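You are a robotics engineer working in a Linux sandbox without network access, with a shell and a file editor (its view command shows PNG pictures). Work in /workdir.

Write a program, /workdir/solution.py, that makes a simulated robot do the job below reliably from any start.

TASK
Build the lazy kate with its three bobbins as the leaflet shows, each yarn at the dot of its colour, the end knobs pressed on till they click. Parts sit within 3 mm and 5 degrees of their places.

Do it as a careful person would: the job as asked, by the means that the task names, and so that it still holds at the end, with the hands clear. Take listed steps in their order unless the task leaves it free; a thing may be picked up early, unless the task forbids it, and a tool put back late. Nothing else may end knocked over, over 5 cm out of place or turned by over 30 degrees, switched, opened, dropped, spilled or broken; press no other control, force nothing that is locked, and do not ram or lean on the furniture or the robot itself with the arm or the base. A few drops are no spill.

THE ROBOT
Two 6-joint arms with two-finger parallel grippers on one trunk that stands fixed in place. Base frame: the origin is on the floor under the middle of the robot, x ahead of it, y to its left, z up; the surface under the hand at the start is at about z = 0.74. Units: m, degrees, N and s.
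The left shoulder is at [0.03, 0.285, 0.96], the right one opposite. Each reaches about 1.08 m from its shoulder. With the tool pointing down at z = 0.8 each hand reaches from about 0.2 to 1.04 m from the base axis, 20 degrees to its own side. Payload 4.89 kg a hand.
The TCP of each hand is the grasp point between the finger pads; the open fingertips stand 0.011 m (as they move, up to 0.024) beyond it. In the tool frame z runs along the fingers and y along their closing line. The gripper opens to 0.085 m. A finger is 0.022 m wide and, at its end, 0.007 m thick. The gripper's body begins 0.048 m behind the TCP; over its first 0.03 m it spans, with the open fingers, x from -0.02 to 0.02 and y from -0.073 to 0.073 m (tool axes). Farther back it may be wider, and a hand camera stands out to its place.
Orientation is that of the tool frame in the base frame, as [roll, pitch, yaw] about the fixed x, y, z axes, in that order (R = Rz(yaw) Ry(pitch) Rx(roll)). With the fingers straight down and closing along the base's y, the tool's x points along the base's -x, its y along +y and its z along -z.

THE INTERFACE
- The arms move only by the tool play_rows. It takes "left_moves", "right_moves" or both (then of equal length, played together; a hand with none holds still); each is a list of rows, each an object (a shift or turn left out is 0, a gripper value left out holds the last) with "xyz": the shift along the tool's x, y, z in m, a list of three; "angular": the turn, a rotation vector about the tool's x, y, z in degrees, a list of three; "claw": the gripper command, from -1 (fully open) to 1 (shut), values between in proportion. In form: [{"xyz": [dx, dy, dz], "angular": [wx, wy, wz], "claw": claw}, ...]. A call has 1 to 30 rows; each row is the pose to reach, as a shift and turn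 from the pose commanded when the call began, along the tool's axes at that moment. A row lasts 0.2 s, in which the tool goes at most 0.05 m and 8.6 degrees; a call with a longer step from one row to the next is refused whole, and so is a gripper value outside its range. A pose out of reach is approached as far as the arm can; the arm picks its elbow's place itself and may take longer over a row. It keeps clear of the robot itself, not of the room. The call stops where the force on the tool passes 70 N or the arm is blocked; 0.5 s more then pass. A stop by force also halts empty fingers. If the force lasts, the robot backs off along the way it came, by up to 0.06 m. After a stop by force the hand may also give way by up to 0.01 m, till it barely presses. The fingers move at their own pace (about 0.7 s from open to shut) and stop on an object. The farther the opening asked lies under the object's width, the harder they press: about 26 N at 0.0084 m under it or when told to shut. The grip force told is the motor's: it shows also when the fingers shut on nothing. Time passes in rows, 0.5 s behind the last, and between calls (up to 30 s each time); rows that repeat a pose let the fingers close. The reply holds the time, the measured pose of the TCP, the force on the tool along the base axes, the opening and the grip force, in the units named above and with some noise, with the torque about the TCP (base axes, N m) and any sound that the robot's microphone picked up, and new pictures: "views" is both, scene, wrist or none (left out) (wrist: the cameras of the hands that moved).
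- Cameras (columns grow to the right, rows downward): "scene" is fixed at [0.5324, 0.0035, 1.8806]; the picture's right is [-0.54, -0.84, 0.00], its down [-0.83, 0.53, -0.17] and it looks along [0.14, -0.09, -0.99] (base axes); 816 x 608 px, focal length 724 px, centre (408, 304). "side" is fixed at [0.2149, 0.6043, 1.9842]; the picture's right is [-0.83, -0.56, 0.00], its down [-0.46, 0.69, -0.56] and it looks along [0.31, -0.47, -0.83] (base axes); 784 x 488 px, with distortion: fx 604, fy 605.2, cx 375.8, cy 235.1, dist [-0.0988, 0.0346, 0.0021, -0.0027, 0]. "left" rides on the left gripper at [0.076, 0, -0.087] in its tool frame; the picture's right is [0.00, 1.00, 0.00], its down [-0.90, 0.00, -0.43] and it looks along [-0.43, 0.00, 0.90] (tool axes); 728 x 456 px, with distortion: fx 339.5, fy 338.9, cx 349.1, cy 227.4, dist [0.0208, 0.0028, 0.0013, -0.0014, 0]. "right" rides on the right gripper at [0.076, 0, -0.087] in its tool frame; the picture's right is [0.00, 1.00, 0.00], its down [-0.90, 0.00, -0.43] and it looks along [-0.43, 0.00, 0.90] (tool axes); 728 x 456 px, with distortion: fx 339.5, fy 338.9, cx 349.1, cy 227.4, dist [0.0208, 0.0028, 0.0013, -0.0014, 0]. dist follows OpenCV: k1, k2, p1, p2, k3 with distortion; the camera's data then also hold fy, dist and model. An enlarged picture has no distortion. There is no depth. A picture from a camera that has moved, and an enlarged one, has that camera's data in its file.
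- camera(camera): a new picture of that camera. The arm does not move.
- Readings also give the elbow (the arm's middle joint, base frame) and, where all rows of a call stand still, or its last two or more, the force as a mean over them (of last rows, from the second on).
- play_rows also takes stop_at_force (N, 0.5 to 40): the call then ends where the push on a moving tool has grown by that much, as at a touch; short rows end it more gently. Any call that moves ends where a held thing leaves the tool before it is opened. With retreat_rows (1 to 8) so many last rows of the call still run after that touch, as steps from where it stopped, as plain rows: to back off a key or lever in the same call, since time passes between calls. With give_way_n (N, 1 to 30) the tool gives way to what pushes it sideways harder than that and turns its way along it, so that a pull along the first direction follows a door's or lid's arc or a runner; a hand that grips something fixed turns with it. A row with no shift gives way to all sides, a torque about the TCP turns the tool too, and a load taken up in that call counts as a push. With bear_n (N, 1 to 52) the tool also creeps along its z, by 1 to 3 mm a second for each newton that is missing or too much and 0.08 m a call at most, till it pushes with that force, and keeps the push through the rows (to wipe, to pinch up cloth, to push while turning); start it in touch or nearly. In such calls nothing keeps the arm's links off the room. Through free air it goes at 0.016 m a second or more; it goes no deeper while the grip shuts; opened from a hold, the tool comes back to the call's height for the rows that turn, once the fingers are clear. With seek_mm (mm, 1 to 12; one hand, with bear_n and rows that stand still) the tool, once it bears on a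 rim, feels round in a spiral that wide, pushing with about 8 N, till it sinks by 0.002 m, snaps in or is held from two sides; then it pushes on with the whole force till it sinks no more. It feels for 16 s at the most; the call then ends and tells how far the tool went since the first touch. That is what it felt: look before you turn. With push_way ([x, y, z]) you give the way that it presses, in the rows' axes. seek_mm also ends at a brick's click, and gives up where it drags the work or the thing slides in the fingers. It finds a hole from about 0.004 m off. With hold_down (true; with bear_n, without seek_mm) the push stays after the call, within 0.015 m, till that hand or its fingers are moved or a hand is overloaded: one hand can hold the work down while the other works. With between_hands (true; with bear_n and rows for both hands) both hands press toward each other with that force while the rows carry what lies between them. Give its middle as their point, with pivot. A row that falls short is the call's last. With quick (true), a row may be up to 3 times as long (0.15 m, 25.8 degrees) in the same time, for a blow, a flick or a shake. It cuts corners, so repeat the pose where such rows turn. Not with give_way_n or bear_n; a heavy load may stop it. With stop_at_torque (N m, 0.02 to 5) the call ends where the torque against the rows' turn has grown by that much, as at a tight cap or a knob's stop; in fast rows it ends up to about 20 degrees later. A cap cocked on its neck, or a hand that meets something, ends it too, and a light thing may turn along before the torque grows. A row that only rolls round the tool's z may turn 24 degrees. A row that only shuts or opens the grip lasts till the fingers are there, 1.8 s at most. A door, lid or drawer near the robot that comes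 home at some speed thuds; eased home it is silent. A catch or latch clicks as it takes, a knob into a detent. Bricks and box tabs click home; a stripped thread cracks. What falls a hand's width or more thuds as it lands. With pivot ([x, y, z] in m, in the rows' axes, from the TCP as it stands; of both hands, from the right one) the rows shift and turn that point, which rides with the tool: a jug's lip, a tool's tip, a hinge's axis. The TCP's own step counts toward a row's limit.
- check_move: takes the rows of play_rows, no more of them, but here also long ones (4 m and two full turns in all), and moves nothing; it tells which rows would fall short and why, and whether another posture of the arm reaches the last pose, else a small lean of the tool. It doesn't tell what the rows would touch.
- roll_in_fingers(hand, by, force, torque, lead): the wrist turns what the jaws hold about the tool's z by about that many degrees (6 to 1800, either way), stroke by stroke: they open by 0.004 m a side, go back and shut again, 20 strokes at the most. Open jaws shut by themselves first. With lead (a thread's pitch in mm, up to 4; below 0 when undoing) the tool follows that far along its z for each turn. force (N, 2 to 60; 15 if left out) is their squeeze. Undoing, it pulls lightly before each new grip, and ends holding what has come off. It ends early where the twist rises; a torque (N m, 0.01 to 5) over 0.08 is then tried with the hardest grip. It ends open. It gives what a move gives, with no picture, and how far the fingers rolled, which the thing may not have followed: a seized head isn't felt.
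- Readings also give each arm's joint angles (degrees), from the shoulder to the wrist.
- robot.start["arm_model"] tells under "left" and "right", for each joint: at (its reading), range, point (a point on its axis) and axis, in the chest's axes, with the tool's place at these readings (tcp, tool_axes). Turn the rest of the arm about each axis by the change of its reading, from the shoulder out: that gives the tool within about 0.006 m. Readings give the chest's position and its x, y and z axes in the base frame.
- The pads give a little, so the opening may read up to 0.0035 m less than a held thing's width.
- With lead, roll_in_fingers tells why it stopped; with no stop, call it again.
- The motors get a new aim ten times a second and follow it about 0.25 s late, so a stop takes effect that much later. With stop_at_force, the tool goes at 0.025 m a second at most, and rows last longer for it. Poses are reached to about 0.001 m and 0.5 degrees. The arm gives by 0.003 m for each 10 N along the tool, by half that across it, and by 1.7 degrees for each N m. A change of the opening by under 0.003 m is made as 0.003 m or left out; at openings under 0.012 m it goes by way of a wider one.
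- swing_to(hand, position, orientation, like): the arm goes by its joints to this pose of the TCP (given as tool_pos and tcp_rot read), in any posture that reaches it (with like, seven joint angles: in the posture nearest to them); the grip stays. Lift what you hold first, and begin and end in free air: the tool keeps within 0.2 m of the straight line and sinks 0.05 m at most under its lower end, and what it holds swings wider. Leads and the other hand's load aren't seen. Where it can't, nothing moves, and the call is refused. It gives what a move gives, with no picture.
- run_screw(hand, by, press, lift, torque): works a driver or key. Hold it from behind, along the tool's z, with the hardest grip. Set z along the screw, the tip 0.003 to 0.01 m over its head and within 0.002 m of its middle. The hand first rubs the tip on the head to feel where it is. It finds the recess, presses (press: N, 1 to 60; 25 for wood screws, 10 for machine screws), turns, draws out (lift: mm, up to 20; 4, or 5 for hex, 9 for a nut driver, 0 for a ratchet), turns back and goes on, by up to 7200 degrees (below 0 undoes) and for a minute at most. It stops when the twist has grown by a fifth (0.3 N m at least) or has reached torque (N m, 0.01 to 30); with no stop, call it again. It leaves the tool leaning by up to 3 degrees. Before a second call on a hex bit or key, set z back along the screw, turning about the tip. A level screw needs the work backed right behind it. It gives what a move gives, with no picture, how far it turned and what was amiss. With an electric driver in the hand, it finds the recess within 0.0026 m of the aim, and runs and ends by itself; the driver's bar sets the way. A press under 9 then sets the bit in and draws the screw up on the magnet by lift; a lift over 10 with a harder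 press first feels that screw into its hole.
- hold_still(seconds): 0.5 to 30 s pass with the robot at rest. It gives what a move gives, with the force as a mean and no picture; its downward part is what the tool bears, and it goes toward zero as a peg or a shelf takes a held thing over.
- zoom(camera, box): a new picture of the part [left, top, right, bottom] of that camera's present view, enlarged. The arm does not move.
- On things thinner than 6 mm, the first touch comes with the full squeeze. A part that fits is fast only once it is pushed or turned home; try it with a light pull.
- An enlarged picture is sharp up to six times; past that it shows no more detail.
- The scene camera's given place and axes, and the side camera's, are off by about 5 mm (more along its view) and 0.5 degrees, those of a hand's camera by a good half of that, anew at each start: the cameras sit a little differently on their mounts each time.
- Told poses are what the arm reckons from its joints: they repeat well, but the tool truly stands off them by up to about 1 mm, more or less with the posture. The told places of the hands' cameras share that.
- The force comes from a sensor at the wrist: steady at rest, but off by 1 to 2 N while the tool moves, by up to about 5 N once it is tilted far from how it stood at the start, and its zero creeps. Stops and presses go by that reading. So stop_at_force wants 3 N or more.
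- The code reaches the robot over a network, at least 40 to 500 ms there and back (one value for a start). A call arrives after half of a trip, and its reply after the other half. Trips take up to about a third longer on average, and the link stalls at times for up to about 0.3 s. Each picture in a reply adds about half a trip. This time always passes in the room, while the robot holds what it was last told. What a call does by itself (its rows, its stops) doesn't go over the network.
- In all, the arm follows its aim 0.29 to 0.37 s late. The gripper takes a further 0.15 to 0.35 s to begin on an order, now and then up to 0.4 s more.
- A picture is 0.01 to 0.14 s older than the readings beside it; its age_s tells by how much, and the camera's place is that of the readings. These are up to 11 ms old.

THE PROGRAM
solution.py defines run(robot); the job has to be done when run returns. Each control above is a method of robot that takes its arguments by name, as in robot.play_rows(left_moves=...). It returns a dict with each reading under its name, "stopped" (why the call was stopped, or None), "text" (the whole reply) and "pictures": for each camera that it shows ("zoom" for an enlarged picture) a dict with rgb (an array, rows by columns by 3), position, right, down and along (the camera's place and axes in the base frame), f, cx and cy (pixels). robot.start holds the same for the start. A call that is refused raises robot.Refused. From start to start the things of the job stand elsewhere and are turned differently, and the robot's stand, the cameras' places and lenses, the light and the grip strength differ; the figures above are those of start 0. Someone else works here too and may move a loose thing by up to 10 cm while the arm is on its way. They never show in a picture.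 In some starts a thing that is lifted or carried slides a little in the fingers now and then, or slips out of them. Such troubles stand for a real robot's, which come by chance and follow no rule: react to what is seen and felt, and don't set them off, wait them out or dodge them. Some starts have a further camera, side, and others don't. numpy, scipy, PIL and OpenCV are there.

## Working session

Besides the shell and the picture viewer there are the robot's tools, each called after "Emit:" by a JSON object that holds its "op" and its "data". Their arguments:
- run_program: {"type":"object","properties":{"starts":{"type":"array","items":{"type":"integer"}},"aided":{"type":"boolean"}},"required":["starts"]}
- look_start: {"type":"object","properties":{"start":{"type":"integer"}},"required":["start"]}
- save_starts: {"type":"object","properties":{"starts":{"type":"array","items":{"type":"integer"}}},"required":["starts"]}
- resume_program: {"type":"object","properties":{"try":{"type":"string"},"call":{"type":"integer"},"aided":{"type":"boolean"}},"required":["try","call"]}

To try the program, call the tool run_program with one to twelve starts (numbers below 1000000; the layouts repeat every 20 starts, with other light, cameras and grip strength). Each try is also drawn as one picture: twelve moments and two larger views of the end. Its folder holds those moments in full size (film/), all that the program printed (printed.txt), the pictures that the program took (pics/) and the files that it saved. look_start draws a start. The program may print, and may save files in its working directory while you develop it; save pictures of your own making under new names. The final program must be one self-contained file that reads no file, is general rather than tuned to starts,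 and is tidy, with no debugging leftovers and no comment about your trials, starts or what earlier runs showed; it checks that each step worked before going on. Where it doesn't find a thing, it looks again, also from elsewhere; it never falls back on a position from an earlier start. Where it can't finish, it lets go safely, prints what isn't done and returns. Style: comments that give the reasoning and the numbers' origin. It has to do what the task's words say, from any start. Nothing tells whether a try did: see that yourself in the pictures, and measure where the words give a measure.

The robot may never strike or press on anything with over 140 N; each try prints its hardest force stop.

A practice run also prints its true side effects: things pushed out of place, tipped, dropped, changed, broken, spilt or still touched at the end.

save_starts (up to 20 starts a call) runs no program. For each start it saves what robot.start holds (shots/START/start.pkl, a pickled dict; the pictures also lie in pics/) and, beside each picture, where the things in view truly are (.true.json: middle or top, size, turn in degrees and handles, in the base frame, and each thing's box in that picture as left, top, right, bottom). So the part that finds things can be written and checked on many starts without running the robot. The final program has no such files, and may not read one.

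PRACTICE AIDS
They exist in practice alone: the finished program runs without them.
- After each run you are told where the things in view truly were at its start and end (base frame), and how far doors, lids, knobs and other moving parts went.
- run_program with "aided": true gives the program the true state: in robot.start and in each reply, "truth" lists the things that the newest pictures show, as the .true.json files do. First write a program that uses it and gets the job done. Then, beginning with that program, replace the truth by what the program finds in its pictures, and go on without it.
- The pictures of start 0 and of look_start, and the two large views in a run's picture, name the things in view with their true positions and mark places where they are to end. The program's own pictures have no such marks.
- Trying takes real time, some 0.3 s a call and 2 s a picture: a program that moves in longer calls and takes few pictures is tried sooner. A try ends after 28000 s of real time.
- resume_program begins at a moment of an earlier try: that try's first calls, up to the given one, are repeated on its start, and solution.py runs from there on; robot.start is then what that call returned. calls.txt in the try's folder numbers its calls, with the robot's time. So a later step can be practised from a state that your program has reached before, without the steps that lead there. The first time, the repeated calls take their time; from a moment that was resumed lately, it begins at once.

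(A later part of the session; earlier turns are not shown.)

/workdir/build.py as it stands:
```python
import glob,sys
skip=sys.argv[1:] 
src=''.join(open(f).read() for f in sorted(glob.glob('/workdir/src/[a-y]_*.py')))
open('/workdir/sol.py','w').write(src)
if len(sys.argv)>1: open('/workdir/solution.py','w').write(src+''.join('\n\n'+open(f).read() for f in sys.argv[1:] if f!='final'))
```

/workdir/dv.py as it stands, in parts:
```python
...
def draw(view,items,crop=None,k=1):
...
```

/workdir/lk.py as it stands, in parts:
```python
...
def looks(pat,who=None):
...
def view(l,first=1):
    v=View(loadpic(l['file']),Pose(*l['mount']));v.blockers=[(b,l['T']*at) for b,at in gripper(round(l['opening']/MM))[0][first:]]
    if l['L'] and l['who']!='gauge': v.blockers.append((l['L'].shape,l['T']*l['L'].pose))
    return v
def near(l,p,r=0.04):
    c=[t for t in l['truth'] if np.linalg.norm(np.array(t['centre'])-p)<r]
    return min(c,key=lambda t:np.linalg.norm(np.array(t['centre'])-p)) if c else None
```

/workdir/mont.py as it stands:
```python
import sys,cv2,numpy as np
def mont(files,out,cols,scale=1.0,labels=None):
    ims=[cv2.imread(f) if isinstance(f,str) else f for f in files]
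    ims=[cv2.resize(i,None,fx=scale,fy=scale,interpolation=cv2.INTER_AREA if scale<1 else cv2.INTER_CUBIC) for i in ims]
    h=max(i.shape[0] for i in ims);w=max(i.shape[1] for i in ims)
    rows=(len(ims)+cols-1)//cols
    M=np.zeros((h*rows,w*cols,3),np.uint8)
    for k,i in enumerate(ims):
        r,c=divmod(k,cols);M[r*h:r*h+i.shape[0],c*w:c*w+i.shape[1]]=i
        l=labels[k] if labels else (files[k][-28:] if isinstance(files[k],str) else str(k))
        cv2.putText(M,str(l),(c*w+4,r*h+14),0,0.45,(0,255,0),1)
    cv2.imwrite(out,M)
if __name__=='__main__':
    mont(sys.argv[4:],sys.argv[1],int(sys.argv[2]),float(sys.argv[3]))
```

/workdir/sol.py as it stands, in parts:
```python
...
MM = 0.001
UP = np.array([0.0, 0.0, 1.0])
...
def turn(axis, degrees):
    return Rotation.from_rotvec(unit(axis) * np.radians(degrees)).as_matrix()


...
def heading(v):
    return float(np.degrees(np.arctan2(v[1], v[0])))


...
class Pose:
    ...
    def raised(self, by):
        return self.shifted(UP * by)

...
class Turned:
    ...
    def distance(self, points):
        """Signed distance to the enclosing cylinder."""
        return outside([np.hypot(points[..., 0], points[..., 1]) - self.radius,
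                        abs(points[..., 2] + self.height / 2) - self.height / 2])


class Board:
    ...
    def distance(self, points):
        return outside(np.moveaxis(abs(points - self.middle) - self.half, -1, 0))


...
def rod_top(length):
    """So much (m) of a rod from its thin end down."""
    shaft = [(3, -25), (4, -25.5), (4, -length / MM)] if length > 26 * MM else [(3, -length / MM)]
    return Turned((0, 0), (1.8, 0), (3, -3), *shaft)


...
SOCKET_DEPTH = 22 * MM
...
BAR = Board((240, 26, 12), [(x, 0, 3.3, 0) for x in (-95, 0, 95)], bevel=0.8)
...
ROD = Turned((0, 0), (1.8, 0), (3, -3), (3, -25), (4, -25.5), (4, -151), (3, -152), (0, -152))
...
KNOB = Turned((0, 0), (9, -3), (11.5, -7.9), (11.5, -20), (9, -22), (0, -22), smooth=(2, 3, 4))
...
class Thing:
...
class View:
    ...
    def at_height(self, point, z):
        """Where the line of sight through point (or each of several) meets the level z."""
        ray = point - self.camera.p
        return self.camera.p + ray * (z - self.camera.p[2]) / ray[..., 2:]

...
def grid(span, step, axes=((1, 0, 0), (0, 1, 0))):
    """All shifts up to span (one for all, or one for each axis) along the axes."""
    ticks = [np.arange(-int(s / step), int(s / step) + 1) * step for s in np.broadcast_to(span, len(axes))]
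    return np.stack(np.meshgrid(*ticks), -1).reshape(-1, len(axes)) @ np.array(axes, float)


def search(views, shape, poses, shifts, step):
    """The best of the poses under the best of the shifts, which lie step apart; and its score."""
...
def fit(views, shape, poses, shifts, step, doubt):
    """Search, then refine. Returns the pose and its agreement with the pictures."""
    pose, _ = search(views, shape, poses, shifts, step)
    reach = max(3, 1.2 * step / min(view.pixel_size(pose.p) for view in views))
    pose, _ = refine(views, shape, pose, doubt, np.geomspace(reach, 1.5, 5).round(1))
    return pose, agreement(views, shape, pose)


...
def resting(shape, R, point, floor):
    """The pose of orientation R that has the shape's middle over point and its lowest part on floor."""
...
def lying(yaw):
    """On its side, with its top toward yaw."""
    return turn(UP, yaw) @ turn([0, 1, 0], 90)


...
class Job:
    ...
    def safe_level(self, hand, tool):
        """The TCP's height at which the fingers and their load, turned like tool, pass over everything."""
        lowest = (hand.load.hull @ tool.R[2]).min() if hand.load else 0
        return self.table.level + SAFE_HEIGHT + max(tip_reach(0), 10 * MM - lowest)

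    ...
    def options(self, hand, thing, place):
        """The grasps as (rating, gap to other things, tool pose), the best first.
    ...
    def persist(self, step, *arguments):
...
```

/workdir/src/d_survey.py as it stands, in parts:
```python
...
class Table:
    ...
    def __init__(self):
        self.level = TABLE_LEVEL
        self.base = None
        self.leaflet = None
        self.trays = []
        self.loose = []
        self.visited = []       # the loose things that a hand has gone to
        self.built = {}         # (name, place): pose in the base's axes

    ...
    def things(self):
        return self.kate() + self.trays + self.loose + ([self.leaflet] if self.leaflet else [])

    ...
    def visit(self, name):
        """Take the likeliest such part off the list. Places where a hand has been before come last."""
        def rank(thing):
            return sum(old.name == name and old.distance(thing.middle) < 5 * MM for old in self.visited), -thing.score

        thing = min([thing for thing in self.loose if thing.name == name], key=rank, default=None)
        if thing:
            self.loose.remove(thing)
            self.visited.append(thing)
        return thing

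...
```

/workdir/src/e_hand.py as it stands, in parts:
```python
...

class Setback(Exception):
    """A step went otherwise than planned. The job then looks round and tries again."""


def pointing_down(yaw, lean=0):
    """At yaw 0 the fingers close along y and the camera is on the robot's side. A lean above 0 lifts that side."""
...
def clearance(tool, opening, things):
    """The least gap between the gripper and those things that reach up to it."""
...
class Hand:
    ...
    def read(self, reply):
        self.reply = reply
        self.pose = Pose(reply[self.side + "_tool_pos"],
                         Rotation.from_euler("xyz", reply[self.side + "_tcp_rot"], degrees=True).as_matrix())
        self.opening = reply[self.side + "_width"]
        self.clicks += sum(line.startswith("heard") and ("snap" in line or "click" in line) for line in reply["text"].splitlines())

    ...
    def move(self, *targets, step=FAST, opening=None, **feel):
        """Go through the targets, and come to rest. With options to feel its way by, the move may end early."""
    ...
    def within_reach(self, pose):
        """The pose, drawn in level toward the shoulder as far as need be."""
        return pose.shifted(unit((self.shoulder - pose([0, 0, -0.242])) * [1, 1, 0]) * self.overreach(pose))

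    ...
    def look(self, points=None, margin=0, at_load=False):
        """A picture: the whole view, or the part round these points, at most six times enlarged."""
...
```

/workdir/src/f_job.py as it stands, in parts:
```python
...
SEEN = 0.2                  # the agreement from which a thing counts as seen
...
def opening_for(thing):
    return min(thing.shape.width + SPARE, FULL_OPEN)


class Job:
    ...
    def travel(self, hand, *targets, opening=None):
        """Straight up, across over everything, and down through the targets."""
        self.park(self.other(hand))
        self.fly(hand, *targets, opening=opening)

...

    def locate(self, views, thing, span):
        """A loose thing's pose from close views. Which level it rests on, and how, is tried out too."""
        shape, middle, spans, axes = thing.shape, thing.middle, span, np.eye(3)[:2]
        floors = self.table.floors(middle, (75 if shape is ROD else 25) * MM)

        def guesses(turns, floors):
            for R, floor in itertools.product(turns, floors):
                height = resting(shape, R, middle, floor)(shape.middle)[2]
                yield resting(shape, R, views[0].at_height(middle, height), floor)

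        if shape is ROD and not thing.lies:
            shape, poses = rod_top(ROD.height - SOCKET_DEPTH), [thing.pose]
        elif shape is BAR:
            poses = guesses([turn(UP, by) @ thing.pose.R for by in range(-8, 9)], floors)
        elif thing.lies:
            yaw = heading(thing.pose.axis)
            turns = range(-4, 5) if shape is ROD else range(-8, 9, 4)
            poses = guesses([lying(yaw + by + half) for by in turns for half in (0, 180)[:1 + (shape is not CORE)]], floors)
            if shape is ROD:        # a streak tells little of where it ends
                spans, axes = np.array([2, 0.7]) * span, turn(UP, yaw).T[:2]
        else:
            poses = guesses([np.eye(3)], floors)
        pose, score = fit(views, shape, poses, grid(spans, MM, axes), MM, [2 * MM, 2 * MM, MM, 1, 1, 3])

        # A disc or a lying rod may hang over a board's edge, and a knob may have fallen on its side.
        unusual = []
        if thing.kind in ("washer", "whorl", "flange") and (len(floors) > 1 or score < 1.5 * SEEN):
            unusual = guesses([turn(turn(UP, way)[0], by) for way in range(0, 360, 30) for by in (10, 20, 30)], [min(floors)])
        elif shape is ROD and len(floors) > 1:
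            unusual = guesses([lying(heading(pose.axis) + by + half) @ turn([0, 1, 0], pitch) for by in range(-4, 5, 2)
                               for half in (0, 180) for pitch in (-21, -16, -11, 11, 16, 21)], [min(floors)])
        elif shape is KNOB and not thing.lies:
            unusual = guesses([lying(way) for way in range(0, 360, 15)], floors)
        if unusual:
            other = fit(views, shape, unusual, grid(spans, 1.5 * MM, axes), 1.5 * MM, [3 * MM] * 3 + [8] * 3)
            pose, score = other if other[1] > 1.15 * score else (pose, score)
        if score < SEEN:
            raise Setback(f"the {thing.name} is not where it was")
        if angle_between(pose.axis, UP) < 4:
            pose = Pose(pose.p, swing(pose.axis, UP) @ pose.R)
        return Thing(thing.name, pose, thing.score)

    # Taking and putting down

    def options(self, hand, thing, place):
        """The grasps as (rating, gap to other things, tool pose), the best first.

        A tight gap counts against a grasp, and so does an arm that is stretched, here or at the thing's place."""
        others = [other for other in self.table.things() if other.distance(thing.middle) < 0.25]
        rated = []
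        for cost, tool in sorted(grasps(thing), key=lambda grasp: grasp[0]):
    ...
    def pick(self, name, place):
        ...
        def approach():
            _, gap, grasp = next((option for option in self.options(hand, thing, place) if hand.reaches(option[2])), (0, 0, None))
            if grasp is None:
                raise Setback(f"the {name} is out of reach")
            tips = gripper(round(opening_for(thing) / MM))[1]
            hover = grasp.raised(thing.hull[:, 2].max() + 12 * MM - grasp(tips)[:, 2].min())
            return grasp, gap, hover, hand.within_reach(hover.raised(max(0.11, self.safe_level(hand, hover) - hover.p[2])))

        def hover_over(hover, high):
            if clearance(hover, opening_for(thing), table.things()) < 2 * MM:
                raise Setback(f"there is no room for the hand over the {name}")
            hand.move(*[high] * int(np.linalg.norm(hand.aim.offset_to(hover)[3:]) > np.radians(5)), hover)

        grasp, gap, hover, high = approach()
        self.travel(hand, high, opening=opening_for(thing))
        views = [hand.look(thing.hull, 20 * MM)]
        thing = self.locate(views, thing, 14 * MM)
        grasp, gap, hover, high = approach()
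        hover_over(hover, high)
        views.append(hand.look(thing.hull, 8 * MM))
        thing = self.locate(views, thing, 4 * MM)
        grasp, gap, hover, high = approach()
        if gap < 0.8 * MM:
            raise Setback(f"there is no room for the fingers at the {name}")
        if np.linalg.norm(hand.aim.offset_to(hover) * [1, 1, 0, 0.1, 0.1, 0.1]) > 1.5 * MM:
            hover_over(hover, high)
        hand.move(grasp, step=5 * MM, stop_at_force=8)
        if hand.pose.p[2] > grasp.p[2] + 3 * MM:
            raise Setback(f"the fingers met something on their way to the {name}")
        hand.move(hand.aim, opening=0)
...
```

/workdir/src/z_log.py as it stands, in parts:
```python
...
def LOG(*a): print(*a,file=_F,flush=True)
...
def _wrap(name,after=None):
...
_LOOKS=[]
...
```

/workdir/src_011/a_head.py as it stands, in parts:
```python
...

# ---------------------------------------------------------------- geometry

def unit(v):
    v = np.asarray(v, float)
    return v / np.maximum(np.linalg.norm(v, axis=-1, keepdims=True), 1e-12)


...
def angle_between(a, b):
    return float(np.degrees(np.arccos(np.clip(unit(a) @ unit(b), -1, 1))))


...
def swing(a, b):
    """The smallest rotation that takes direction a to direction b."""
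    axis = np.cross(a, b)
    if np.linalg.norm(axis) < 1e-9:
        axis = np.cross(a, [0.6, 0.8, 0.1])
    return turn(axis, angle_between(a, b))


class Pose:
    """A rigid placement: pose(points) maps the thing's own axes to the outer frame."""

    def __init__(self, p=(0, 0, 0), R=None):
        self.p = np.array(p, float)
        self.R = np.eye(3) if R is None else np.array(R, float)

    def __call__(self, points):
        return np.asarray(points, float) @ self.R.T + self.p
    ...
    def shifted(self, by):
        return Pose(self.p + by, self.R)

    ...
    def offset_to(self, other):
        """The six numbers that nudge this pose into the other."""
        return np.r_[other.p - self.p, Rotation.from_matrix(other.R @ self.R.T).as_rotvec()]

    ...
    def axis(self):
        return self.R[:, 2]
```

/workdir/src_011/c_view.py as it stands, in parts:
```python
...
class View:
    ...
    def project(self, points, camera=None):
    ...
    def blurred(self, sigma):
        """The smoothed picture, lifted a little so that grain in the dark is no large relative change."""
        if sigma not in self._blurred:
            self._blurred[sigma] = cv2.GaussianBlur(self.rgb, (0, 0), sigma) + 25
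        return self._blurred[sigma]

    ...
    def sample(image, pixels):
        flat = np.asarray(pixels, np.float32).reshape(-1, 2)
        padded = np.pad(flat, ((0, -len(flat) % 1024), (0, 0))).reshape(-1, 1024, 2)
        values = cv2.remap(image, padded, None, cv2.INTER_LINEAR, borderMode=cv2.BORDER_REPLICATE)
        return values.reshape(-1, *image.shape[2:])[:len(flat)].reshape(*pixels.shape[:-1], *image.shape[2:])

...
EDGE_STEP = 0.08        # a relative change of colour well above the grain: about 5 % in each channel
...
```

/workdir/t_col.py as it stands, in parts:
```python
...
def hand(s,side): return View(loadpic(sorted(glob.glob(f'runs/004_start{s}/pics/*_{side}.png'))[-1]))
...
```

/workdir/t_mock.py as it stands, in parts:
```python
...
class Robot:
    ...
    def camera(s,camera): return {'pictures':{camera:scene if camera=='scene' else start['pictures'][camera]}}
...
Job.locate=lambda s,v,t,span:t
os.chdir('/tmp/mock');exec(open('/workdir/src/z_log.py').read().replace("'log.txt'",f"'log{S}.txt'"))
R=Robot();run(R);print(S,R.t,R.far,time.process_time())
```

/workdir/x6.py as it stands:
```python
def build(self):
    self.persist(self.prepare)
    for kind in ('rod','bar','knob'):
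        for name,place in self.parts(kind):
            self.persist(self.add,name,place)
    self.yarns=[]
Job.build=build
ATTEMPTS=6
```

View /workdir/v/a.png

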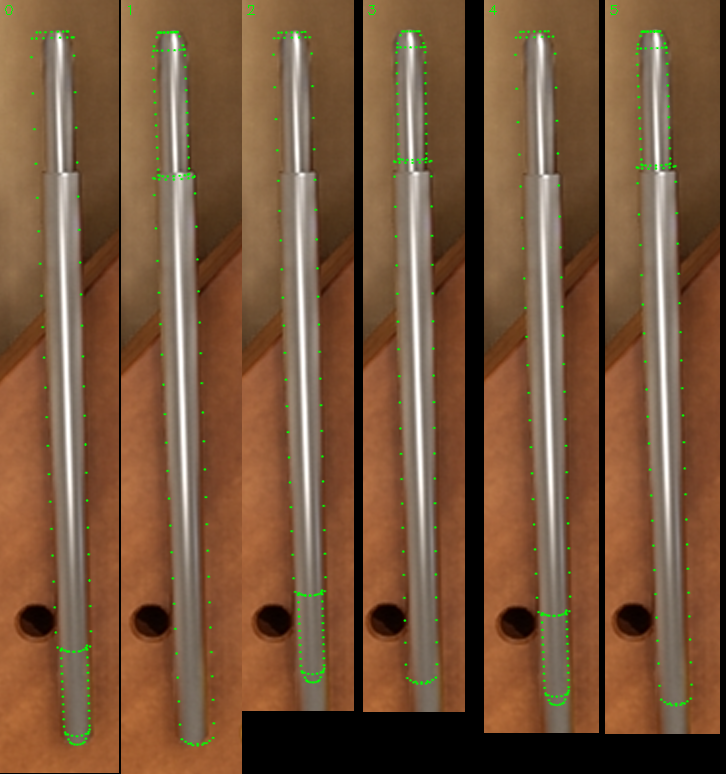

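```bash
cd /workdir && cat > t_a.py <<'E'
from lk import *
l=next(looks('014_start143',['pick']));v0=view(l);v=view(l)
v.rgb=(120*(v.rgb+6)/(v.rgb+6).mean(-1,keepdims=True)).astype(np.float32)
ims=[]
for floor in (0.7722,0.7402,0.7522):
  for half in (0,180):
    mid=np.array([0.633,-0.044,0.776])
    m=v.at_height(mid,floor+0.004)
    poses=[resting(ROD,lying(81+by+half),m,floor) for by in np.arange(-4,4.1,1)]
    axes=turn(UP,81).T[:2]
    p,s=search([v],ROD,poses,grid(np.array([28,10])*MM,MM,axes),MM)
    p2,s2=fit([v],ROD,poses,grid(np.array([28,10])*MM,MM,axes),MM,[2*MM,2*MM,MM,1,1,3])
    print(floor,half,round(s,3),round(s2,3),p2(ROD.middle)*1000,heading(p2.axis))
    ims.append(draw(v,[(ROD,p2)],30,2))
mont(ims,'v/a.png',6,1)
E
python t_a.py
```

```text
0.7722 0 0.312 0.292 [635.37 -45.44 776.32] 81.91862653195227
0.7722 180 0.326 0.243 [635.66 -45.46 775.82] -98.83845305094708
0.7402 0 0.319 0.297 [635.25 -45.38 744.3 ] 81.7655491333955
0.7402 180 0.307 0.301 [635.42 -45.45 744.23] -98.74347202039397
0.7522 0 0.311 0.275 [635.21 -45.43 756.31] 81.72440021724333
0.7522 180 0.29 0.266 [637.27 -34.09 755.93] -98.90066831728679
```

View /workdir/v/a.png

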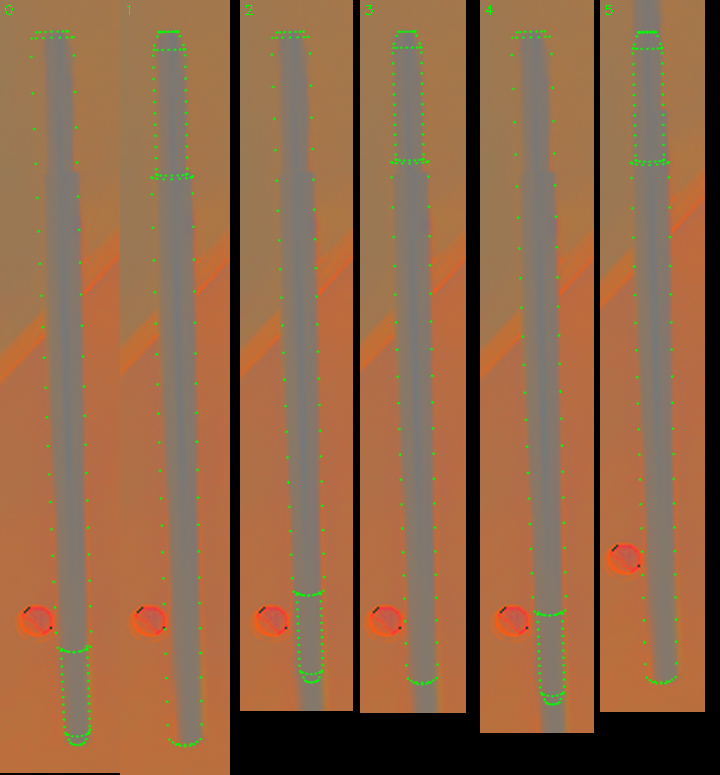

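```bash
cd /workdir && grep -n -A14 "== add \['rod', 1\]" runs/014_start143/log.txt | cut -c1-200 | head -40; grep -n "lower depth" runs/014_start143/log.txt | head -20; grep -h "fit locate" runs/011_start*/log.txt | awk '$6>0.88 && $6<0.91' | sed 's/.*lean//' | awk '{print $0}' | tr -d '[]' | awk '{printf "%.1f ", sqrt($1*$1+$2*$2)}' | fold -w 200
```

```text
80:== add ['rod', 1]
81-    options left yaw -0 lean 0 rating 0.0 gap 72.1
82-    options right yaw -0 lean 0 rating 0.0 gap 72.1
83-    options left yaw -0 lean 0 rating 0.0 gap 72.1
84-   l 328.8 fly [0.5631 0.2073 1.0441] e [ 0.8  0.8 -0.3] [-0.1  0.1 -0.2] F [0.1, -0.4, 0.1] w 0.0195 {'opening': np.float64(0.02)} 
85-    look pick call 49
86-    fit locate 0.50 [0.5567 0.208  0.898 ] d [-6.4  0.7 -0.3] lean [-1.8 -0.1] n1 0.0s
87-    locate rod [0.5567 0.208  0.822 ] axis [-0. -0.  1.]
88-    options left yaw -0 lean 0 rating 0.0 gap 76.5
89-   l 331.4 hover_over [0.5567 0.208  0.9338] e [0.3 0.3 0.1] [ 0.   0.2 -0.3] F [0.4, 0.2, 0.3] w 0.0195  
90-    look pick call 52
91-    fit locate 0.48 [0.5566 0.208  0.8973] d [-0.1  0.  -0.7] lean [-2.1 -0.1] n1 0.1s
92-    locate rod [0.5566 0.208  0.8213] axis [0. 0. 1.]
93-    options left yaw -0 lean 0 rating 0.0 gap 76.1
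94-   l 335.8 pick [0.5566 0.208  0.8693] e [0.7 0.4 0.2] [ 0.   0.2 -0.2] F [0.2, -0.4, 0.4] w 0.0195 {'stop_at_force': 8} 
76:    lower depth 21.8 of 38.0 off [-0.  -0.1]
105:    lower depth 0.2 of 38.0 off [-0.2  0.2]
114:    lower depth -0.4 of 38.0 off [-0.2  0.3]
123:    lower depth -0.2 of 38.0 off [-0.2 -0.1]
134:    lower depth 0.0 of 38.0 off [-0.2  0.4]
144:    lower depth 0.1 of 38.0 off [ 0.1 -0. ]
154:    lower depth -0.6 of 38.0 off [1.1 0.3]
164:    lower depth 22.2 of 38.0 off [-0.8  0.3]
0.3 0.4 0.2 0.3 0.4 0.4 0.3 0.2 0.3 0.4 0.2 0.2 0.2 0.4 0.2 0.4 0.3 0.3 0.4 0.4 0.2 0.3 0.7 0.2 0.3 0.2 0.3 0.3 0.3 0.2 0.3 0.3 0.3 0.2 0.4 0.4 0.2 0.1 0.1 0.2 0.2 0.1 0.3 0.4 0.3 0.5 0.1 0.1 0.2 0.3 
0.3 0.2 0.5 0.2 0.4 0.3 0.3 0.4 0.4 0.4 0.3 0.3 0.3 0.3 0.3 0.3 0.2 0.2 0.3 0.4 0.4 0.3 
```

```bash
cd /workdir && python - <<'E'
import re
def sub(f,a,b,n=1):
    s=open(f).read();assert s.count(a)>=1,(f,a);open(f,'w').write(s.replace(a,b,n))
f='src/f_job.py'
s=open(f).read()
i=s.index('    def locate(self');j=s.index('    # Taking and putting down')
new='''    def locate(self, views, thing, span):
        """A loose thing's pose from close views. Which level it rests on, and how, is tried out too."""
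        shape, middle = thing.shape, thing.middle
        floors = self.table.floors(middle, 25 * MM)

        def guesses(turns, floors):
            for R, floor in itertools.product(turns, floors):
                height = resting(shape, R, middle, floor)(shape.middle)[2]
                yield resting(shape, R, views[0].at_height(middle, height), floor)

        if shape is ROD:
            shape, poses = rod_top(ROD.height - SOCKET_DEPTH), [thing.pose]
        elif shape is BAR:
            poses = guesses([turn(UP, by) @ thing.pose.R for by in range(-8, 9)], floors)
        elif thing.lies:
            poses = guesses([lying(heading(thing.pose.axis) + by) for by in range(-8, 9, 4)], floors)
        else:
            poses = guesses([np.eye(3)], floors)
        pose, score = fit(views, shape, poses, grid(span, MM), MM, [2 * MM, 2 * MM, MM, 1, 1, 3])

        # A disc may hang over a board's edge, and a knob may have fallen on its side.
        unusual = []
        if thing.kind in ("washer", "whorl", "flange") and (len(floors) > 1 or score < 1.5 * SEEN):
            unusual = guesses([turn(turn(UP, way)[0], by) for way in range(0, 360, 30) for by in (10, 20, 30)], [min(floors)])
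        elif shape is KNOB and not thing.lies:
            unusual = guesses([lying(way) for way in range(0, 360, 15)], floors)
        if unusual:
            other = fit(views, shape, unusual, grid(span, 1.5 * MM), 1.5 * MM, [3 * MM] * 3 + [8] * 3)
            pose, score = other if other[1] > 1.15 * score else (pose, score)
        if score < SEEN:
            raise Setback(f"the {thing.name} is not where it was")
        if angle_between(pose.axis, UP) < (1 if thing.kind == "rod" else 4):     # within the fit's noise
            pose = Pose(pose.p, swing(pose.axis, UP) @ pose.R)
        return Thing(thing.name, pose, thing.score)

    def locate_lying_rod(self, hand, thing):
        """Its ends lie where the lines of sight from two places, 70 mm to either side of it, meet."""
        over, across, eyes, ends, tapers = hand.aim, unit(np.cross(UP, thing.pose.axis)), [], [], []
        for side in (-1, 1):
            hand.move(hand.within_reach(over.shifted(across * side * 70 * MM)))
            view = hand.look(thing.hull, 45 * MM)
            for found, value in zip((eyes, ends, tapers), (view.camera.p, *streak(view, thing))):
                found.append(value)
        head, foot = [crossing(eyes, np.array(ends)[:, end]) for end in np.argsort(np.sum(tapers, axis=0))]
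        if abs(np.linalg.norm(head - foot) - ROD.height) > 8 * MM:
            raise Setback("the rod is not where it was")
        # What it mirrors seems to lie over its axis, so it is let down until it touches something.
        line = np.linspace(head, foot, 40)
        gap = min(line[:, 2].min() - self.table.level, *[other.distance(line).min() for other in self.table.things()]) - ROD.radius
        top = line.mean(axis=0) + unit(head - foot) * ROD.height / 2 - np.clip(gap, 0, 4 * MM) * UP
        return Thing("rod", Pose(top, swing(UP, head - foot)), thing.score)

'''
open(f,'w').write(s[:i]+new+s[j:])
sub(f,'''        def hover_over(hover, high):
            if clearance(hover, opening_for(thing), table.things()) < 2 * MM:
                raise Setback(f"there is no room for the hand over the {name}")
            hand.move(*[high] * int(np.linalg.norm(hand.aim.offset_to(hover)[3:]) > np.radians(5)), hover)

        grasp, gap, hover, high = approach()
        self.travel(hand, high, opening=opening_for(thing))
        views = [hand.look(thing.hull, 20 * MM)]
        thing = self.locate(views, thing, 14 * MM)
        grasp, gap, hover, high = approach()
        hover_over(hover, high)
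        views.append(hand.look(thing.hull, 8 * MM))
        thing = self.locate(views, thing, 4 * MM)
        grasp, gap, hover, high = approach()
        if gap < 0.8 * MM:
            raise Setback(f"there is no room for the fingers at the {name}")
        if np.linalg.norm(hand.aim.offset_to(hover) * [1, 1, 0, 0.1, 0.1, 0.1]) > 1.5 * MM:
            hover_over(hover, high)
''','''        def hover_over(hover, high):
            if clearance(hover, opening_for(thing), table.things()) < 2 * MM:
                raise Setback(f"there is no room for the hand over the {name}")
            astray = np.linalg.norm(hand.aim.offset_to(hover) * [1, 1, 0, 0.2, 0.2, 0.2])
            if astray > 1.5 * MM or hand.aim.p[2] > hover.p[2] + 10 * MM:
                hand.move(*[high] * int(astray > 20 * MM), hover)

        self.travel(hand, approach()[3], opening=opening_for(thing))
        if thing.lies and name == "rod":
            thing = self.locate_lying_rod(hand, thing)
        else:
            views = [hand.look(thing.hull, 20 * MM)]
            thing = self.locate(views, thing, 14 * MM)
            hover_over(*approach()[2:])
            views.append(hand.look(thing.hull, 8 * MM))
            thing = self.locate(views, thing, 4 * MM)
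        grasp, gap, hover, high = approach()
        if gap < 0.8 * MM:
            raise Setback(f"there is no room for the fingers at the {name}")
        hover_over(hover, high)
''')
sub('src/a_head.py','''class Pose:''','''def crossing(starts, throughs):
    """The point nearest to the lines that lead from each start through a second point."""
    ways = unit(np.subtract(throughs, starts))
    across = np.eye(3) - ways[:, :, None] * ways[:, None]
    return np.linalg.solve(across.sum(axis=0), np.einsum("nij,nj->i", across, starts))


class Pose:''')
open('src/c_view.py','a').write('''

def streak(view, rod):
    """A lying rod's two ends, seen on the level of its guessed middle, and for each end its width against the shaft's.

    Its flanks mirror the ground, so it has no outline to fit. But its back differs from what lies 7 mm to either side."""
    lengthwise, sideways, best = np.arange(-115, 116) * MM, np.arange(-60, 61) * MM / 2, None
    for by in np.arange(-9, 9.1, 0.5):
        along, across, _ = turn(UP, heading(rod.pose.axis) + by).T
        points = rod.middle + lengthwise[:, None, None] * along + sideways[:, None] * across
        strip = np.log(view.sample(view.blurred(1), view.project(points)))
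        step = np.minimum(*[np.sum((strip[:, 14:-14] - side) ** 2, axis=-1) for side in (strip[:, :-28], strip[:, 28:])])
        ridge = step / (step + (1.5 * EDGE_STEP) ** 2)
        # The rod is the run along which a 4.5 mm wide band gains the most over a middling value.
        gain = np.cumsum(cv2.blur(ridge, (9, 1)) - 0.4, axis=0)
        run = gain - np.minimum.accumulate(gain)
        if best is None or run.max() > best[0]:
            last, column = np.unravel_index(run.argmax(), run.shape)
            first = gain[:last + 1, column].argmin()
            best = run.max(), points[[first, last], column + 14], ridge[first:last, max(column - 10, 0):column + 11].sum(axis=1)
    _, ends, widths = best
    if len(widths) < 100:
        raise Setback("the rod is not where it was")
    return ends, [np.median(way[4:20]) / np.median(way[30:46]) for way in (widths, widths[::-1])]
''')
sub('src/e_hand.py','''class Setback(Exception):
    """A step went otherwise than planned. The job then looks round and tries again."""


''','')
sub('src/a_head.py','''# ---------------------------------------------------------------- geometry''','''class Setback(Exception):
    """A step went otherwise than planned. The job then looks round and tries again."""


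# ---------------------------------------------------------------- geometry''')
sub('src/d_survey.py','''        """Take the likeliest such part off the list. Places where a hand has been before come last."""
        def rank(thing):
            return sum(old.name == name and old.distance(thing.middle) < 5 * MM for old in self.visited), -thing.score

        thing = min([thing for thing in self.loose if thing.name == name], key=rank, default=None)''','''        """Take the likeliest such part off the list. Each visit in vain halves a place's chance."""
        def chance(thing):
            return thing.score / 2 ** sum(old.name == name and old.distance(thing.middle) < 5 * MM for old in self.visited)

        thing = max([thing for thing in self.loose if thing.name == name], key=chance, default=None)''')
sub('src/d_survey.py','self.visited = []       # the loose things that a hand has gone to','self.visited = []       # the loose things that a hand has gone to in vain')
open('src/z_log.py','a').write('''_wrap('locate_lying_rod',lambda s,r,*a:f'{r.name} {r.middle} axis {r.pose.axis.round(2)}')
_streak=streak
def streak(v,r):
    e,t=_streak(v,r);LOG('    streak',e.round(4).tolist(),np.round(t,2));return e,t
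''')
E
python build.py && cat > t_a.py <<'E'
from lk import *
l=next(looks('014_start143',['pick']));v=view(l)
t0=time.process_time()
e,t=streak(v,Thing('rod',resting(ROD,lying(81),np.array([0.633,-0.044,0.776]),0.7722)))
print(e*1000,t,np.linalg.norm(e[0]-e[1]),time.process_time()-t0)
E
python t_a.py; python build.py src/z_log.py x6.py
```

```text
[[ 623.46 -158.66  776.2 ]
 [ 645.08   31.12  776.2 ]] [np.float32(0.8119737), np.float32(0.9945997)] 0.19099999999999998 0.08412386799999994
```

```bash
cd /workdir && cat > t_a.py <<'E'
from lk import *
l=next(looks('014_start143',['pick']));view=view(l)
rod=Thing('rod',resting(ROD,lying(81),np.array([0.633,-0.044,0.776]),0.7722))
lengthwise, sideways, best = np.arange(-115, 116) * MM, np.arange(-60, 61) * MM / 2, None
ims=[]
for by in (0,2.5):
        along, across, _ = turn(UP, heading(rod.pose.axis) + by).T
        points = rod.middle + lengthwise[:, None, None] * along + sideways[:, None] * across
        strip = np.log(view.sample(view.blurred(1), view.project(points)))
        step = np.minimum(*[np.sum((strip[:, 14:-14] - side) ** 2, axis=-1) for side in (strip[:, :-28], strip[:, 28:])])
        ridge = step / (step + (1.5 * EDGE_STEP) ** 2)
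        ims+=[np.clip(np.exp(strip)-25,0,255).astype(np.uint8)[...,::-1],np.repeat((ridge*255).astype(np.uint8)[...,None],3,-1)]
mont([cv2.resize(i,None,fx=1.5,fy=3) for i in ims],'v/a.png',4,1)
E
python t_a.py
```

```text
(no output)
```

View /workdir/v/a.png

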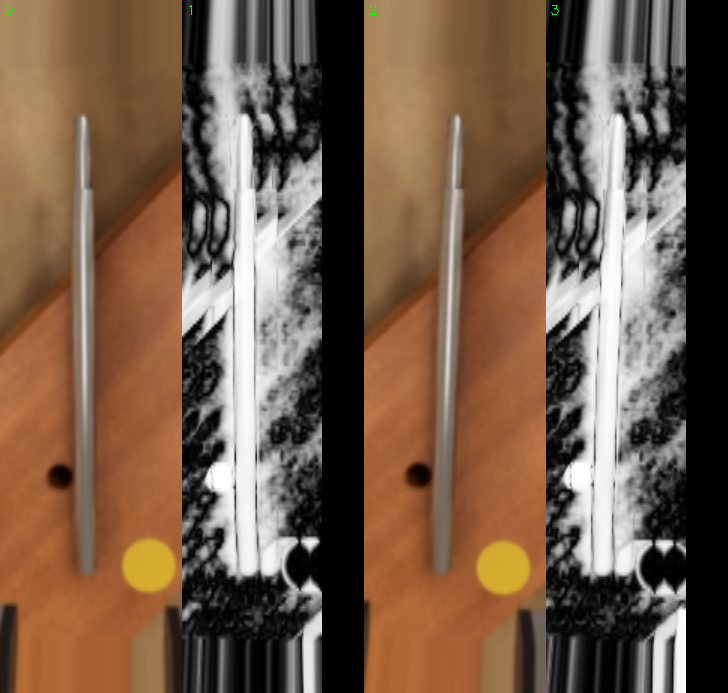

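```bash
cd /workdir && cat > x7.py <<'E'
def build(self):
    self.persist(self.prepare)
    out=[]
    for thing in [t for t in self.table.loose if t.name=='rod' and t.lies]:
        hand=min(self.hands,key=lambda h:self.options(h,thing,1)[0][0]-5*h.outward*(thing.middle-self.table.base.p)[1])
        g=self.options(hand,thing,1)[0][2]
        over=hand.within_reach(g.raised(max(0.125,self.safe_level(hand,g)-g.p[2])))
        self.travel(hand,over,opening=0.02)
        across=unit(np.cross(UP,thing.pose.axis))
        for side in (-1,1):
            hand.move(hand.within_reach(over.shifted(across*side*0.07)))
            hand.look(thing.hull,45*MM)
            _LOOKS[-1]['guess']=(thing.pose.p,thing.pose.R);_LOOKS[-1]['who']='pair'
    self.yarns=[]
Job.build=build
Job.withdraw=lambda s,h:None
E
python build.py src/z_log.py x7.py; ls runs | tail -12; for s in 140 142 145 147 150; do tail -2 runs/013_start$s/calls.txt | cut -c1-120; done
```

```text
011_start128
012_start112
012_start116
012_start119
012_start128
013_start140
013_start142
013_start143
013_start145
013_start147
013_start150
014_start143
119 215.6 s play_rows
120 215.8 s camera
119 183.3 s play_rows
120 183.3 s camera
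126 200.3 s play_rows
127 200.3 s camera
119 219.9 s play_rows
120 220.3 s camera
126 198.9 s play_rows
127 198.9 s camera
```

Emit:
{"op": "resume_program", "data": {"try": "013_start142", "call": 120, "aided": true}}

```text
start 142: the program ran to its end; ended at 243 s after 37 calls; force stops 0; side effects: kate knob on the floor; picture: runs/015_start142/film.png
truly, at the start (base frame, m): lazy kate base middle [0.662, -0.046, 0.756], turned 170.0 degrees; steel rod middle [0.62, 0.207, 0.822], turned -92.0 degrees; brake washer middle [0.636, 0.258, 0.772], turned -92.0 degrees; grooved whorl middle [0.619, -0.282, 0.759], turned -87.0 degrees; wound core middle [0.791, -0.336, 0.787], turned 74.0 degrees; bobbin flange middle [0.723, -0.248, 0.757], turned -75.0 degrees; steel rod middle [0.675, 0.206, 0.822], turned -92.0 degrees; brake washer middle [0.706, 0.256, 0.772], turned -92.0 degrees; grooved whorl middle [0.623, -0.369, 0.759], turned -87.0 degrees; wound core middle [0.827, -0.473, 0.787], turned -133.0 degrees; bobbin flange middle [0.71, -0.365, 0.757], turned -87.0 degrees; steel rod middle [0.729, 0.204, 0.822], turned -92.0 degrees; brake washer middle [0.776, 0.254, 0.772], turned -92.0 degrees; grooved whorl middle [0.594, -0.461, 0.759], turned 125.0 degrees; wound core middle [0.792, -0.274, 0.787], turned -87.0 degrees; bobbin flange middle [0.719, -0.475, 0.757], turned 153.0 degrees
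truly, at the end (base frame, m): lazy kate base middle [0.662, -0.046, 0.756], turned 170.0 degrees; steel rod middle [0.717, -0.027, 0.777], turned -177.0 degrees; brake washer middle [0.636, 0.258, 0.772], turned -92.0 degrees; grooved whorl middle [0.619, -0.282, 0.759], turned -87.0 degrees; wound core middle [0.791, -0.336, 0.787], turned 74.0 degrees; bobbin flange middle [0.723, -0.248, 0.757], turned -75.0 degrees; steel rod middle [0.674, 0.208, 0.822], turned -91.0 degrees; brake washer middle [0.706, 0.256, 0.772], turned -92.0 degrees; grooved whorl middle [0.623, -0.369, 0.759], turned -87.0 degrees; wound core middle [0.827, -0.473, 0.787], turned -133.0 degrees; bobbin flange middle [0.71, -0.365, 0.757], turned -87.0 degrees; steel rod middle [0.656, 0.197, 0.772], turned -85.0 degrees; brake washer middle [0.776, 0.254, 0.772], turned -92.0 degrees; grooved whorl middle [0.594, -0.461, 0.759], turned 125.0 degrees; wound core middle [0.792, -0.274, 0.787], turned -87.0 degrees; bobbin flange middle [0.719, -0.475, 0.757], turned 153.0 degrees
Not done: the whole build
```

Emit:
{"op": "resume_program", "data": {"try": "013_start145", "call": 127, "aided": true}}

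```text
start 145: the program ran to its end; ended at 255 s after 32 calls; force stops 0; side effects: none; picture: runs/016_start145/film.png
truly, at the start (base frame, m): lazy kate base middle [0.66, 0.03, 0.756], turned -39.0 degrees; steel rod middle [0.624, 0.254, 0.822], turned -85.0 degrees; brake washer middle [0.635, 0.307, 0.772], turned -85.0 degrees; grooved whorl middle [0.616, -0.19, 0.759], turned -88.0 degrees; wound core middle [0.803, -0.33, 0.787], turned -53.0 degrees; bobbin flange middle [0.72, -0.173, 0.757], turned -3.0 degrees; steel rod middle [0.679, 0.26, 0.822], turned -85.0 degrees; brake washer middle [0.704, 0.313, 0.772], turned -85.0 degrees; grooved whorl middle [0.62, -0.277, 0.759], turned -88.0 degrees; wound core middle [0.891, -0.323, 0.775], turned 74.0 degrees; bobbin flange middle [0.707, -0.25, 0.757], turned -83.0 degrees; steel rod middle [0.734, 0.265, 0.822], turned -85.0 degrees; brake washer middle [0.774, 0.32, 0.772], turned -85.0 degrees; grooved whorl middle [0.624, -0.383, 0.759], turned 121.0 degrees; wound core middle [0.79, -0.182, 0.787], turned -88.0 degrees; bobbin flange middle [0.71, -0.36, 0.757], turned -88.0 degrees
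truly, at the end (base frame, m): lazy kate base middle [0.66, 0.03, 0.756], turned -39.0 degrees; steel rod middle [0.624, 0.254, 0.822], turned -72.0 degrees; brake washer middle [0.635, 0.307, 0.772], turned -85.0 degrees; grooved whorl middle [0.616, -0.19, 0.759], turned -88.0 degrees; wound core middle [0.803, -0.33, 0.787], turned -53.0 degrees; bobbin flange middle [0.72, -0.173, 0.757], turned -3.0 degrees; steel rod middle [0.791, 0.094, 0.744], turned 162.0 degrees; brake washer middle [0.704, 0.313, 0.772], turned -85.0 degrees; grooved whorl middle [0.62, -0.277, 0.759], turned -88.0 degrees; wound core middle [0.891, -0.323, 0.775], turned 74.0 degrees; bobbin flange middle [0.707, -0.25, 0.757], turned -83.0 degrees; steel rod middle [0.742, 0.085, 0.744], turned 16.0 degrees; brake washer middle [0.774, 0.32, 0.772], turned -85.0 degrees; grooved whorl middle [0.624, -0.383, 0.759], turned 121.0 degrees; wound core middle [0.79, -0.182, 0.787], turned -88.0 degrees; bobbin flange middle [0.71, -0.36, 0.757], turned -88.0 degrees
Not done: the whole build
```

Emit:
{"op": "resume_program", "data": {"try": "013_start140", "call": 120, "aided": true}}

```text
start 140: the program ran to its end; ended at 283 s after 37 calls; force stops 0; side effects: none; picture: runs/017_start140/film.png
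truly, at the start (base frame, m): lazy kate base middle [0.648, -0.033, 0.756], turned -127.0 degrees; steel rod middle [0.648, 0.243, 0.822], turned -98.0 degrees; brake washer middle [0.67, 0.291, 0.772], turned -98.0 degrees; grooved whorl middle [0.617, -0.29, 0.759], turned -87.0 degrees; wound core middle [0.796, -0.368, 0.787], turned -87.0 degrees; bobbin flange middle [0.693, -0.262, 0.757], turned -12.0 degrees; steel rod middle [0.703, 0.235, 0.822], turned -98.0 degrees; brake washer middle [0.74, 0.281, 0.772], turned -98.0 degrees; grooved whorl middle [0.622, -0.377, 0.759], turned -87.0 degrees; wound core middle [0.863, -0.439, 0.775], turned 108.0 degrees; bobbin flange middle [0.712, -0.358, 0.757], turned 138.0 degrees; steel rod middle [0.757, 0.227, 0.822], turned -98.0 degrees; brake washer middle [0.809, 0.271, 0.772], turned -98.0 degrees; grooved whorl middle [0.626, -0.464, 0.759], turned -87.0 degrees; wound core middle [0.769, -0.256, 0.787], turned -138.0 degrees; bobbin flange middle [0.702, -0.475, 0.757], turned -77.0 degrees
truly, at the end (base frame, m): lazy kate base middle [0.648, -0.033, 0.756], turned -127.0 degrees; steel rod middle [0.644, 0.24, 0.822], turned -105.0 degrees; brake washer middle [0.67, 0.291, 0.772], turned -98.0 degrees; grooved whorl middle [0.617, -0.29, 0.759], turned -87.0 degrees; wound core middle [0.796, -0.368, 0.787], turned -87.0 degrees; bobbin flange middle [0.693, -0.262, 0.757], turned -12.0 degrees; steel rod middle [0.611, 0.072, 0.764], turned 46.0 degrees; brake washer middle [0.74, 0.281, 0.772], turned -98.0 degrees; grooved whorl middle [0.622, -0.377, 0.759], turned -87.0 degrees; wound core middle [0.863, -0.439, 0.775], turned 108.0 degrees; bobbin flange middle [0.712, -0.358, 0.757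], turned 138.0 degrees; steel rod middle [0.593, 0.202, 0.744], turned -91.0 degrees; brake washer middle [0.809, 0.271, 0.772], turned -98.0 degrees; grooved whorl middle [0.626, -0.464, 0.759], turned -87.0 degrees; wound core middle [0.769, -0.256, 0.787], turned -138.0 degrees; bobbin flange middle [0.702, -0.475, 0.757], turned -77.0 degrees
Not done: the whole build
```

Emit:
{"op": "resume_program", "data": {"try": "013_start147", "call": 120, "aided": true}}

```text
start 147: the program ran to its end; ended at 292 s after 37 calls; force stops 0; side effects: kate rod on the floor; picture: runs/018_start147/film.png
truly, at the start (base frame, m): lazy kate base middle [0.628, -0.019, 0.756], turned 5.0 degrees; steel rod middle [0.525, 0.218, 0.822], turned -97.0 degrees; brake washer middle [0.546, 0.266, 0.772], turned -97.0 degrees; grooved whorl middle [0.578, -0.192, 0.759], turned -16.0 degrees; wound core middle [0.747, -0.315, 0.787], turned -90.0 degrees; bobbin flange middle [0.66, -0.228, 0.757], turned -90.0 degrees; steel rod middle [0.579, 0.211, 0.822], turned -97.0 degrees; brake washer middle [0.615, 0.257, 0.772], turned -97.0 degrees; grooved whorl middle [0.57, -0.281, 0.759], turned -27.0 degrees; wound core middle [0.821, -0.399, 0.775], turned 17.0 degrees; bobbin flange middle [0.672, -0.328, 0.757], turned -134.0 degrees; steel rod middle [0.634, 0.204, 0.822], turned -97.0 degrees; brake washer middle [0.685, 0.248, 0.772], turned -97.0 degrees; grooved whorl middle [0.535, -0.396, 0.759], turned -119.0 degrees; wound core middle [0.728, -0.232, 0.787], turned -5.0 degrees; bobbin flange middle [0.664, -0.434, 0.757], turned 47.0 degrees
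truly, at the end (base frame, m): lazy kate base middle [0.628, -0.019, 0.756], turned 5.0 degrees; steel rod middle [0.114, 0.363, 0.004], turned -91.0 degrees; brake washer middle [0.546, 0.266, 0.772], turned -97.0 degrees; grooved whorl middle [0.578, -0.192, 0.759], turned -16.0 degrees; wound core middle [0.747, -0.315, 0.787], turned -90.0 degrees; bobbin flange middle [0.66, -0.228, 0.757], turned -90.0 degrees; steel rod middle [0.737, 0.023, 0.777], turned 34.0 degrees; brake washer middle [0.615, 0.257, 0.772], turned -97.0 degrees; grooved whorl middle [0.57, -0.281, 0.759], turned -27.0 degrees; wound core middle [0.821, -0.399, 0.775], turned 17.0 degrees; bobbin flange middle [0.672, -0.328, 0.757], turned -134.0 degrees; steel rod middle [0.557, 0.203, 0.772], turned -89.0 degrees; brake washer middle [0.685, 0.248, 0.772], turned -97.0 degrees; grooved whorl middle [0.535, -0.396, 0.759], turned -119.0 degrees; wound core middle [0.728, -0.232, 0.787], turned -5.0 degrees; bobbin flange middle [0.664, -0.434, 0.757], turned 47.0 degrees
Not done: the whole build
```

Emit:
{"op": "resume_program", "data": {"try": "013_start150", "call": 127, "aided": true}}

```text
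start 150: the program ran to its end; ended at 255 s after 32 calls; force stops 0; side effects: none; picture: runs/019_start150/film.png
truly, at the start (base frame, m): lazy kate base middle [0.683, 0.108, 0.756], turned 155.0 degrees; steel rod middle [0.623, 0.298, 0.822], turned -79.0 degrees; brake washer middle [0.627, 0.35, 0.772], turned -79.0 degrees; grooved whorl middle [0.614, -0.137, 0.759], turned 134.0 degrees; wound core middle [0.797, -0.265, 0.787], turned -90.0 degrees; bobbin flange middle [0.71, -0.178, 0.757], turned -90.0 degrees; steel rod middle [0.677, 0.308, 0.822], turned -79.0 degrees; brake washer middle [0.696, 0.364, 0.772], turned -79.0 degrees; grooved whorl middle [0.623, -0.265, 0.759], turned -90.0 degrees; wound core middle [0.822, -0.374, 0.787], turned -128.0 degrees; bobbin flange middle [0.71, -0.265, 0.757], turned -90.0 degrees; steel rod middle [0.731, 0.319, 0.822], turned -79.0 degrees; brake washer middle [0.765, 0.378, 0.772], turned -79.0 degrees; grooved whorl middle [0.595, -0.346, 0.759], turned -29.0 degrees; wound core middle [0.797, -0.15, 0.787], turned -15.0 degrees; bobbin flange middle [0.71, -0.352, 0.757], turned -90.0 degrees
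truly, at the end (base frame, m): lazy kate base middle [0.683, 0.108, 0.756], turned 155.0 degrees; steel rod middle [0.718, 0.076, 0.777], turned -147.0 degrees; brake washer middle [0.627, 0.35, 0.772], turned -79.0 degrees; grooved whorl middle [0.614, -0.137, 0.759], turned 134.0 degrees; wound core middle [0.797, -0.265, 0.787], turned -90.0 degrees; bobbin flange middle [0.71, -0.178, 0.757], turned -90.0 degrees; steel rod middle [0.673, 0.309, 0.822], turned -76.0 degrees; brake washer middle [0.696, 0.364, 0.772], turned -79.0 degrees; grooved whorl middle [0.623, -0.265, 0.759], turned -90.0 degrees; wound core middle [0.822, -0.374, 0.787], turned -128.0 degrees; bobbin flange middle [0.71, -0.265, 0.757], turned -90.0 degrees; steel rod middle [0.698, 0.311, 0.831], turned -78.0 degrees; brake washer middle [0.765, 0.378, 0.772], turned -79.0 degrees; grooved whorl middle [0.595, -0.346, 0.759], turned -29.0 degrees; wound core middle [0.797, -0.15, 0.787], turned -15.0 degrees; bobbin flange middle [0.71, -0.352, 0.757], turned -90.0 degrees
Not done: the whole build
```

```bash
cd /workdir && cat > t_st.py <<'E'
from lk import *
L=[l for p in ('015*','016*','017*','018*','019*') for l in looks(p,['pair'])]
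ims=[];lab=[]
for l in L:
    view_=view(l);rod=Thing('rod',Pose(*l['guess']))
    lengthwise, sideways = np.arange(-115, 116) * MM, np.arange(-60, 61) * MM / 2
    along, across, _ = turn(UP, heading(rod.pose.axis)).T
    points = rod.middle + lengthwise[:, None, None] * along + sideways[:, None] * across
    strip = view_.sample(view_.rgb, view_.project(points))
    ims.append(cv2.resize(strip.astype(np.uint8)[...,::-1],None,fx=0.9,fy=2.5));lab.append(l['run'])
    t=near(l,rod.middle,0.05);print(l['run'],rod.middle*1000,t and (t['centre'],t.get('tilt')))
mont(ims,'v/a.png',16,1,lab)
E
python t_st.py
```

```text
142 [716.61 -26.49 775.89] ([0.717, -0.027, 0.777], 90)
142 [716.61 -26.49 775.89] ([0.717, -0.027, 0.777], 90)
142 [654.82 196.75 771.89] ([0.656, 0.197, 0.772], 90)
142 [654.82 196.75 771.89] ([0.656, 0.197, 0.772], 90)
145 [791.66  94.55 743.91] ([0.791, 0.094, 0.744], 90)
145 [791.66  94.55 743.91] ([0.791, 0.094, 0.744], 90)
140 [593.42 201.88 743.92] ([0.593, 0.202, 0.744], 90)
140 [593.42 201.88 743.92] ([0.593, 0.202, 0.744], 90)
140 [621.44  64.34 743.92] ([0.611, 0.072, 0.764], 74)
140 [621.44  64.34 743.92] ([0.611, 0.072, 0.764], 74)
147 [736.54  26.44 775.35] ([0.737, 0.023, 0.777], 90)
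147 [736.54  26.44 775.35] ([0.737, 0.023, 0.777], 90)
147 [558.94 203.31 771.35] ([0.557, 0.203, 0.772], 90)
147 [558.94 203.31 771.35] ([0.557, 0.203, 0.772], 90)
150 [718.16  76.13 776.01] ([0.718, 0.076, 0.777], 90)
150 [718.16  76.13 776.01] ([0.718, 0.076, 0.777], 90)
```

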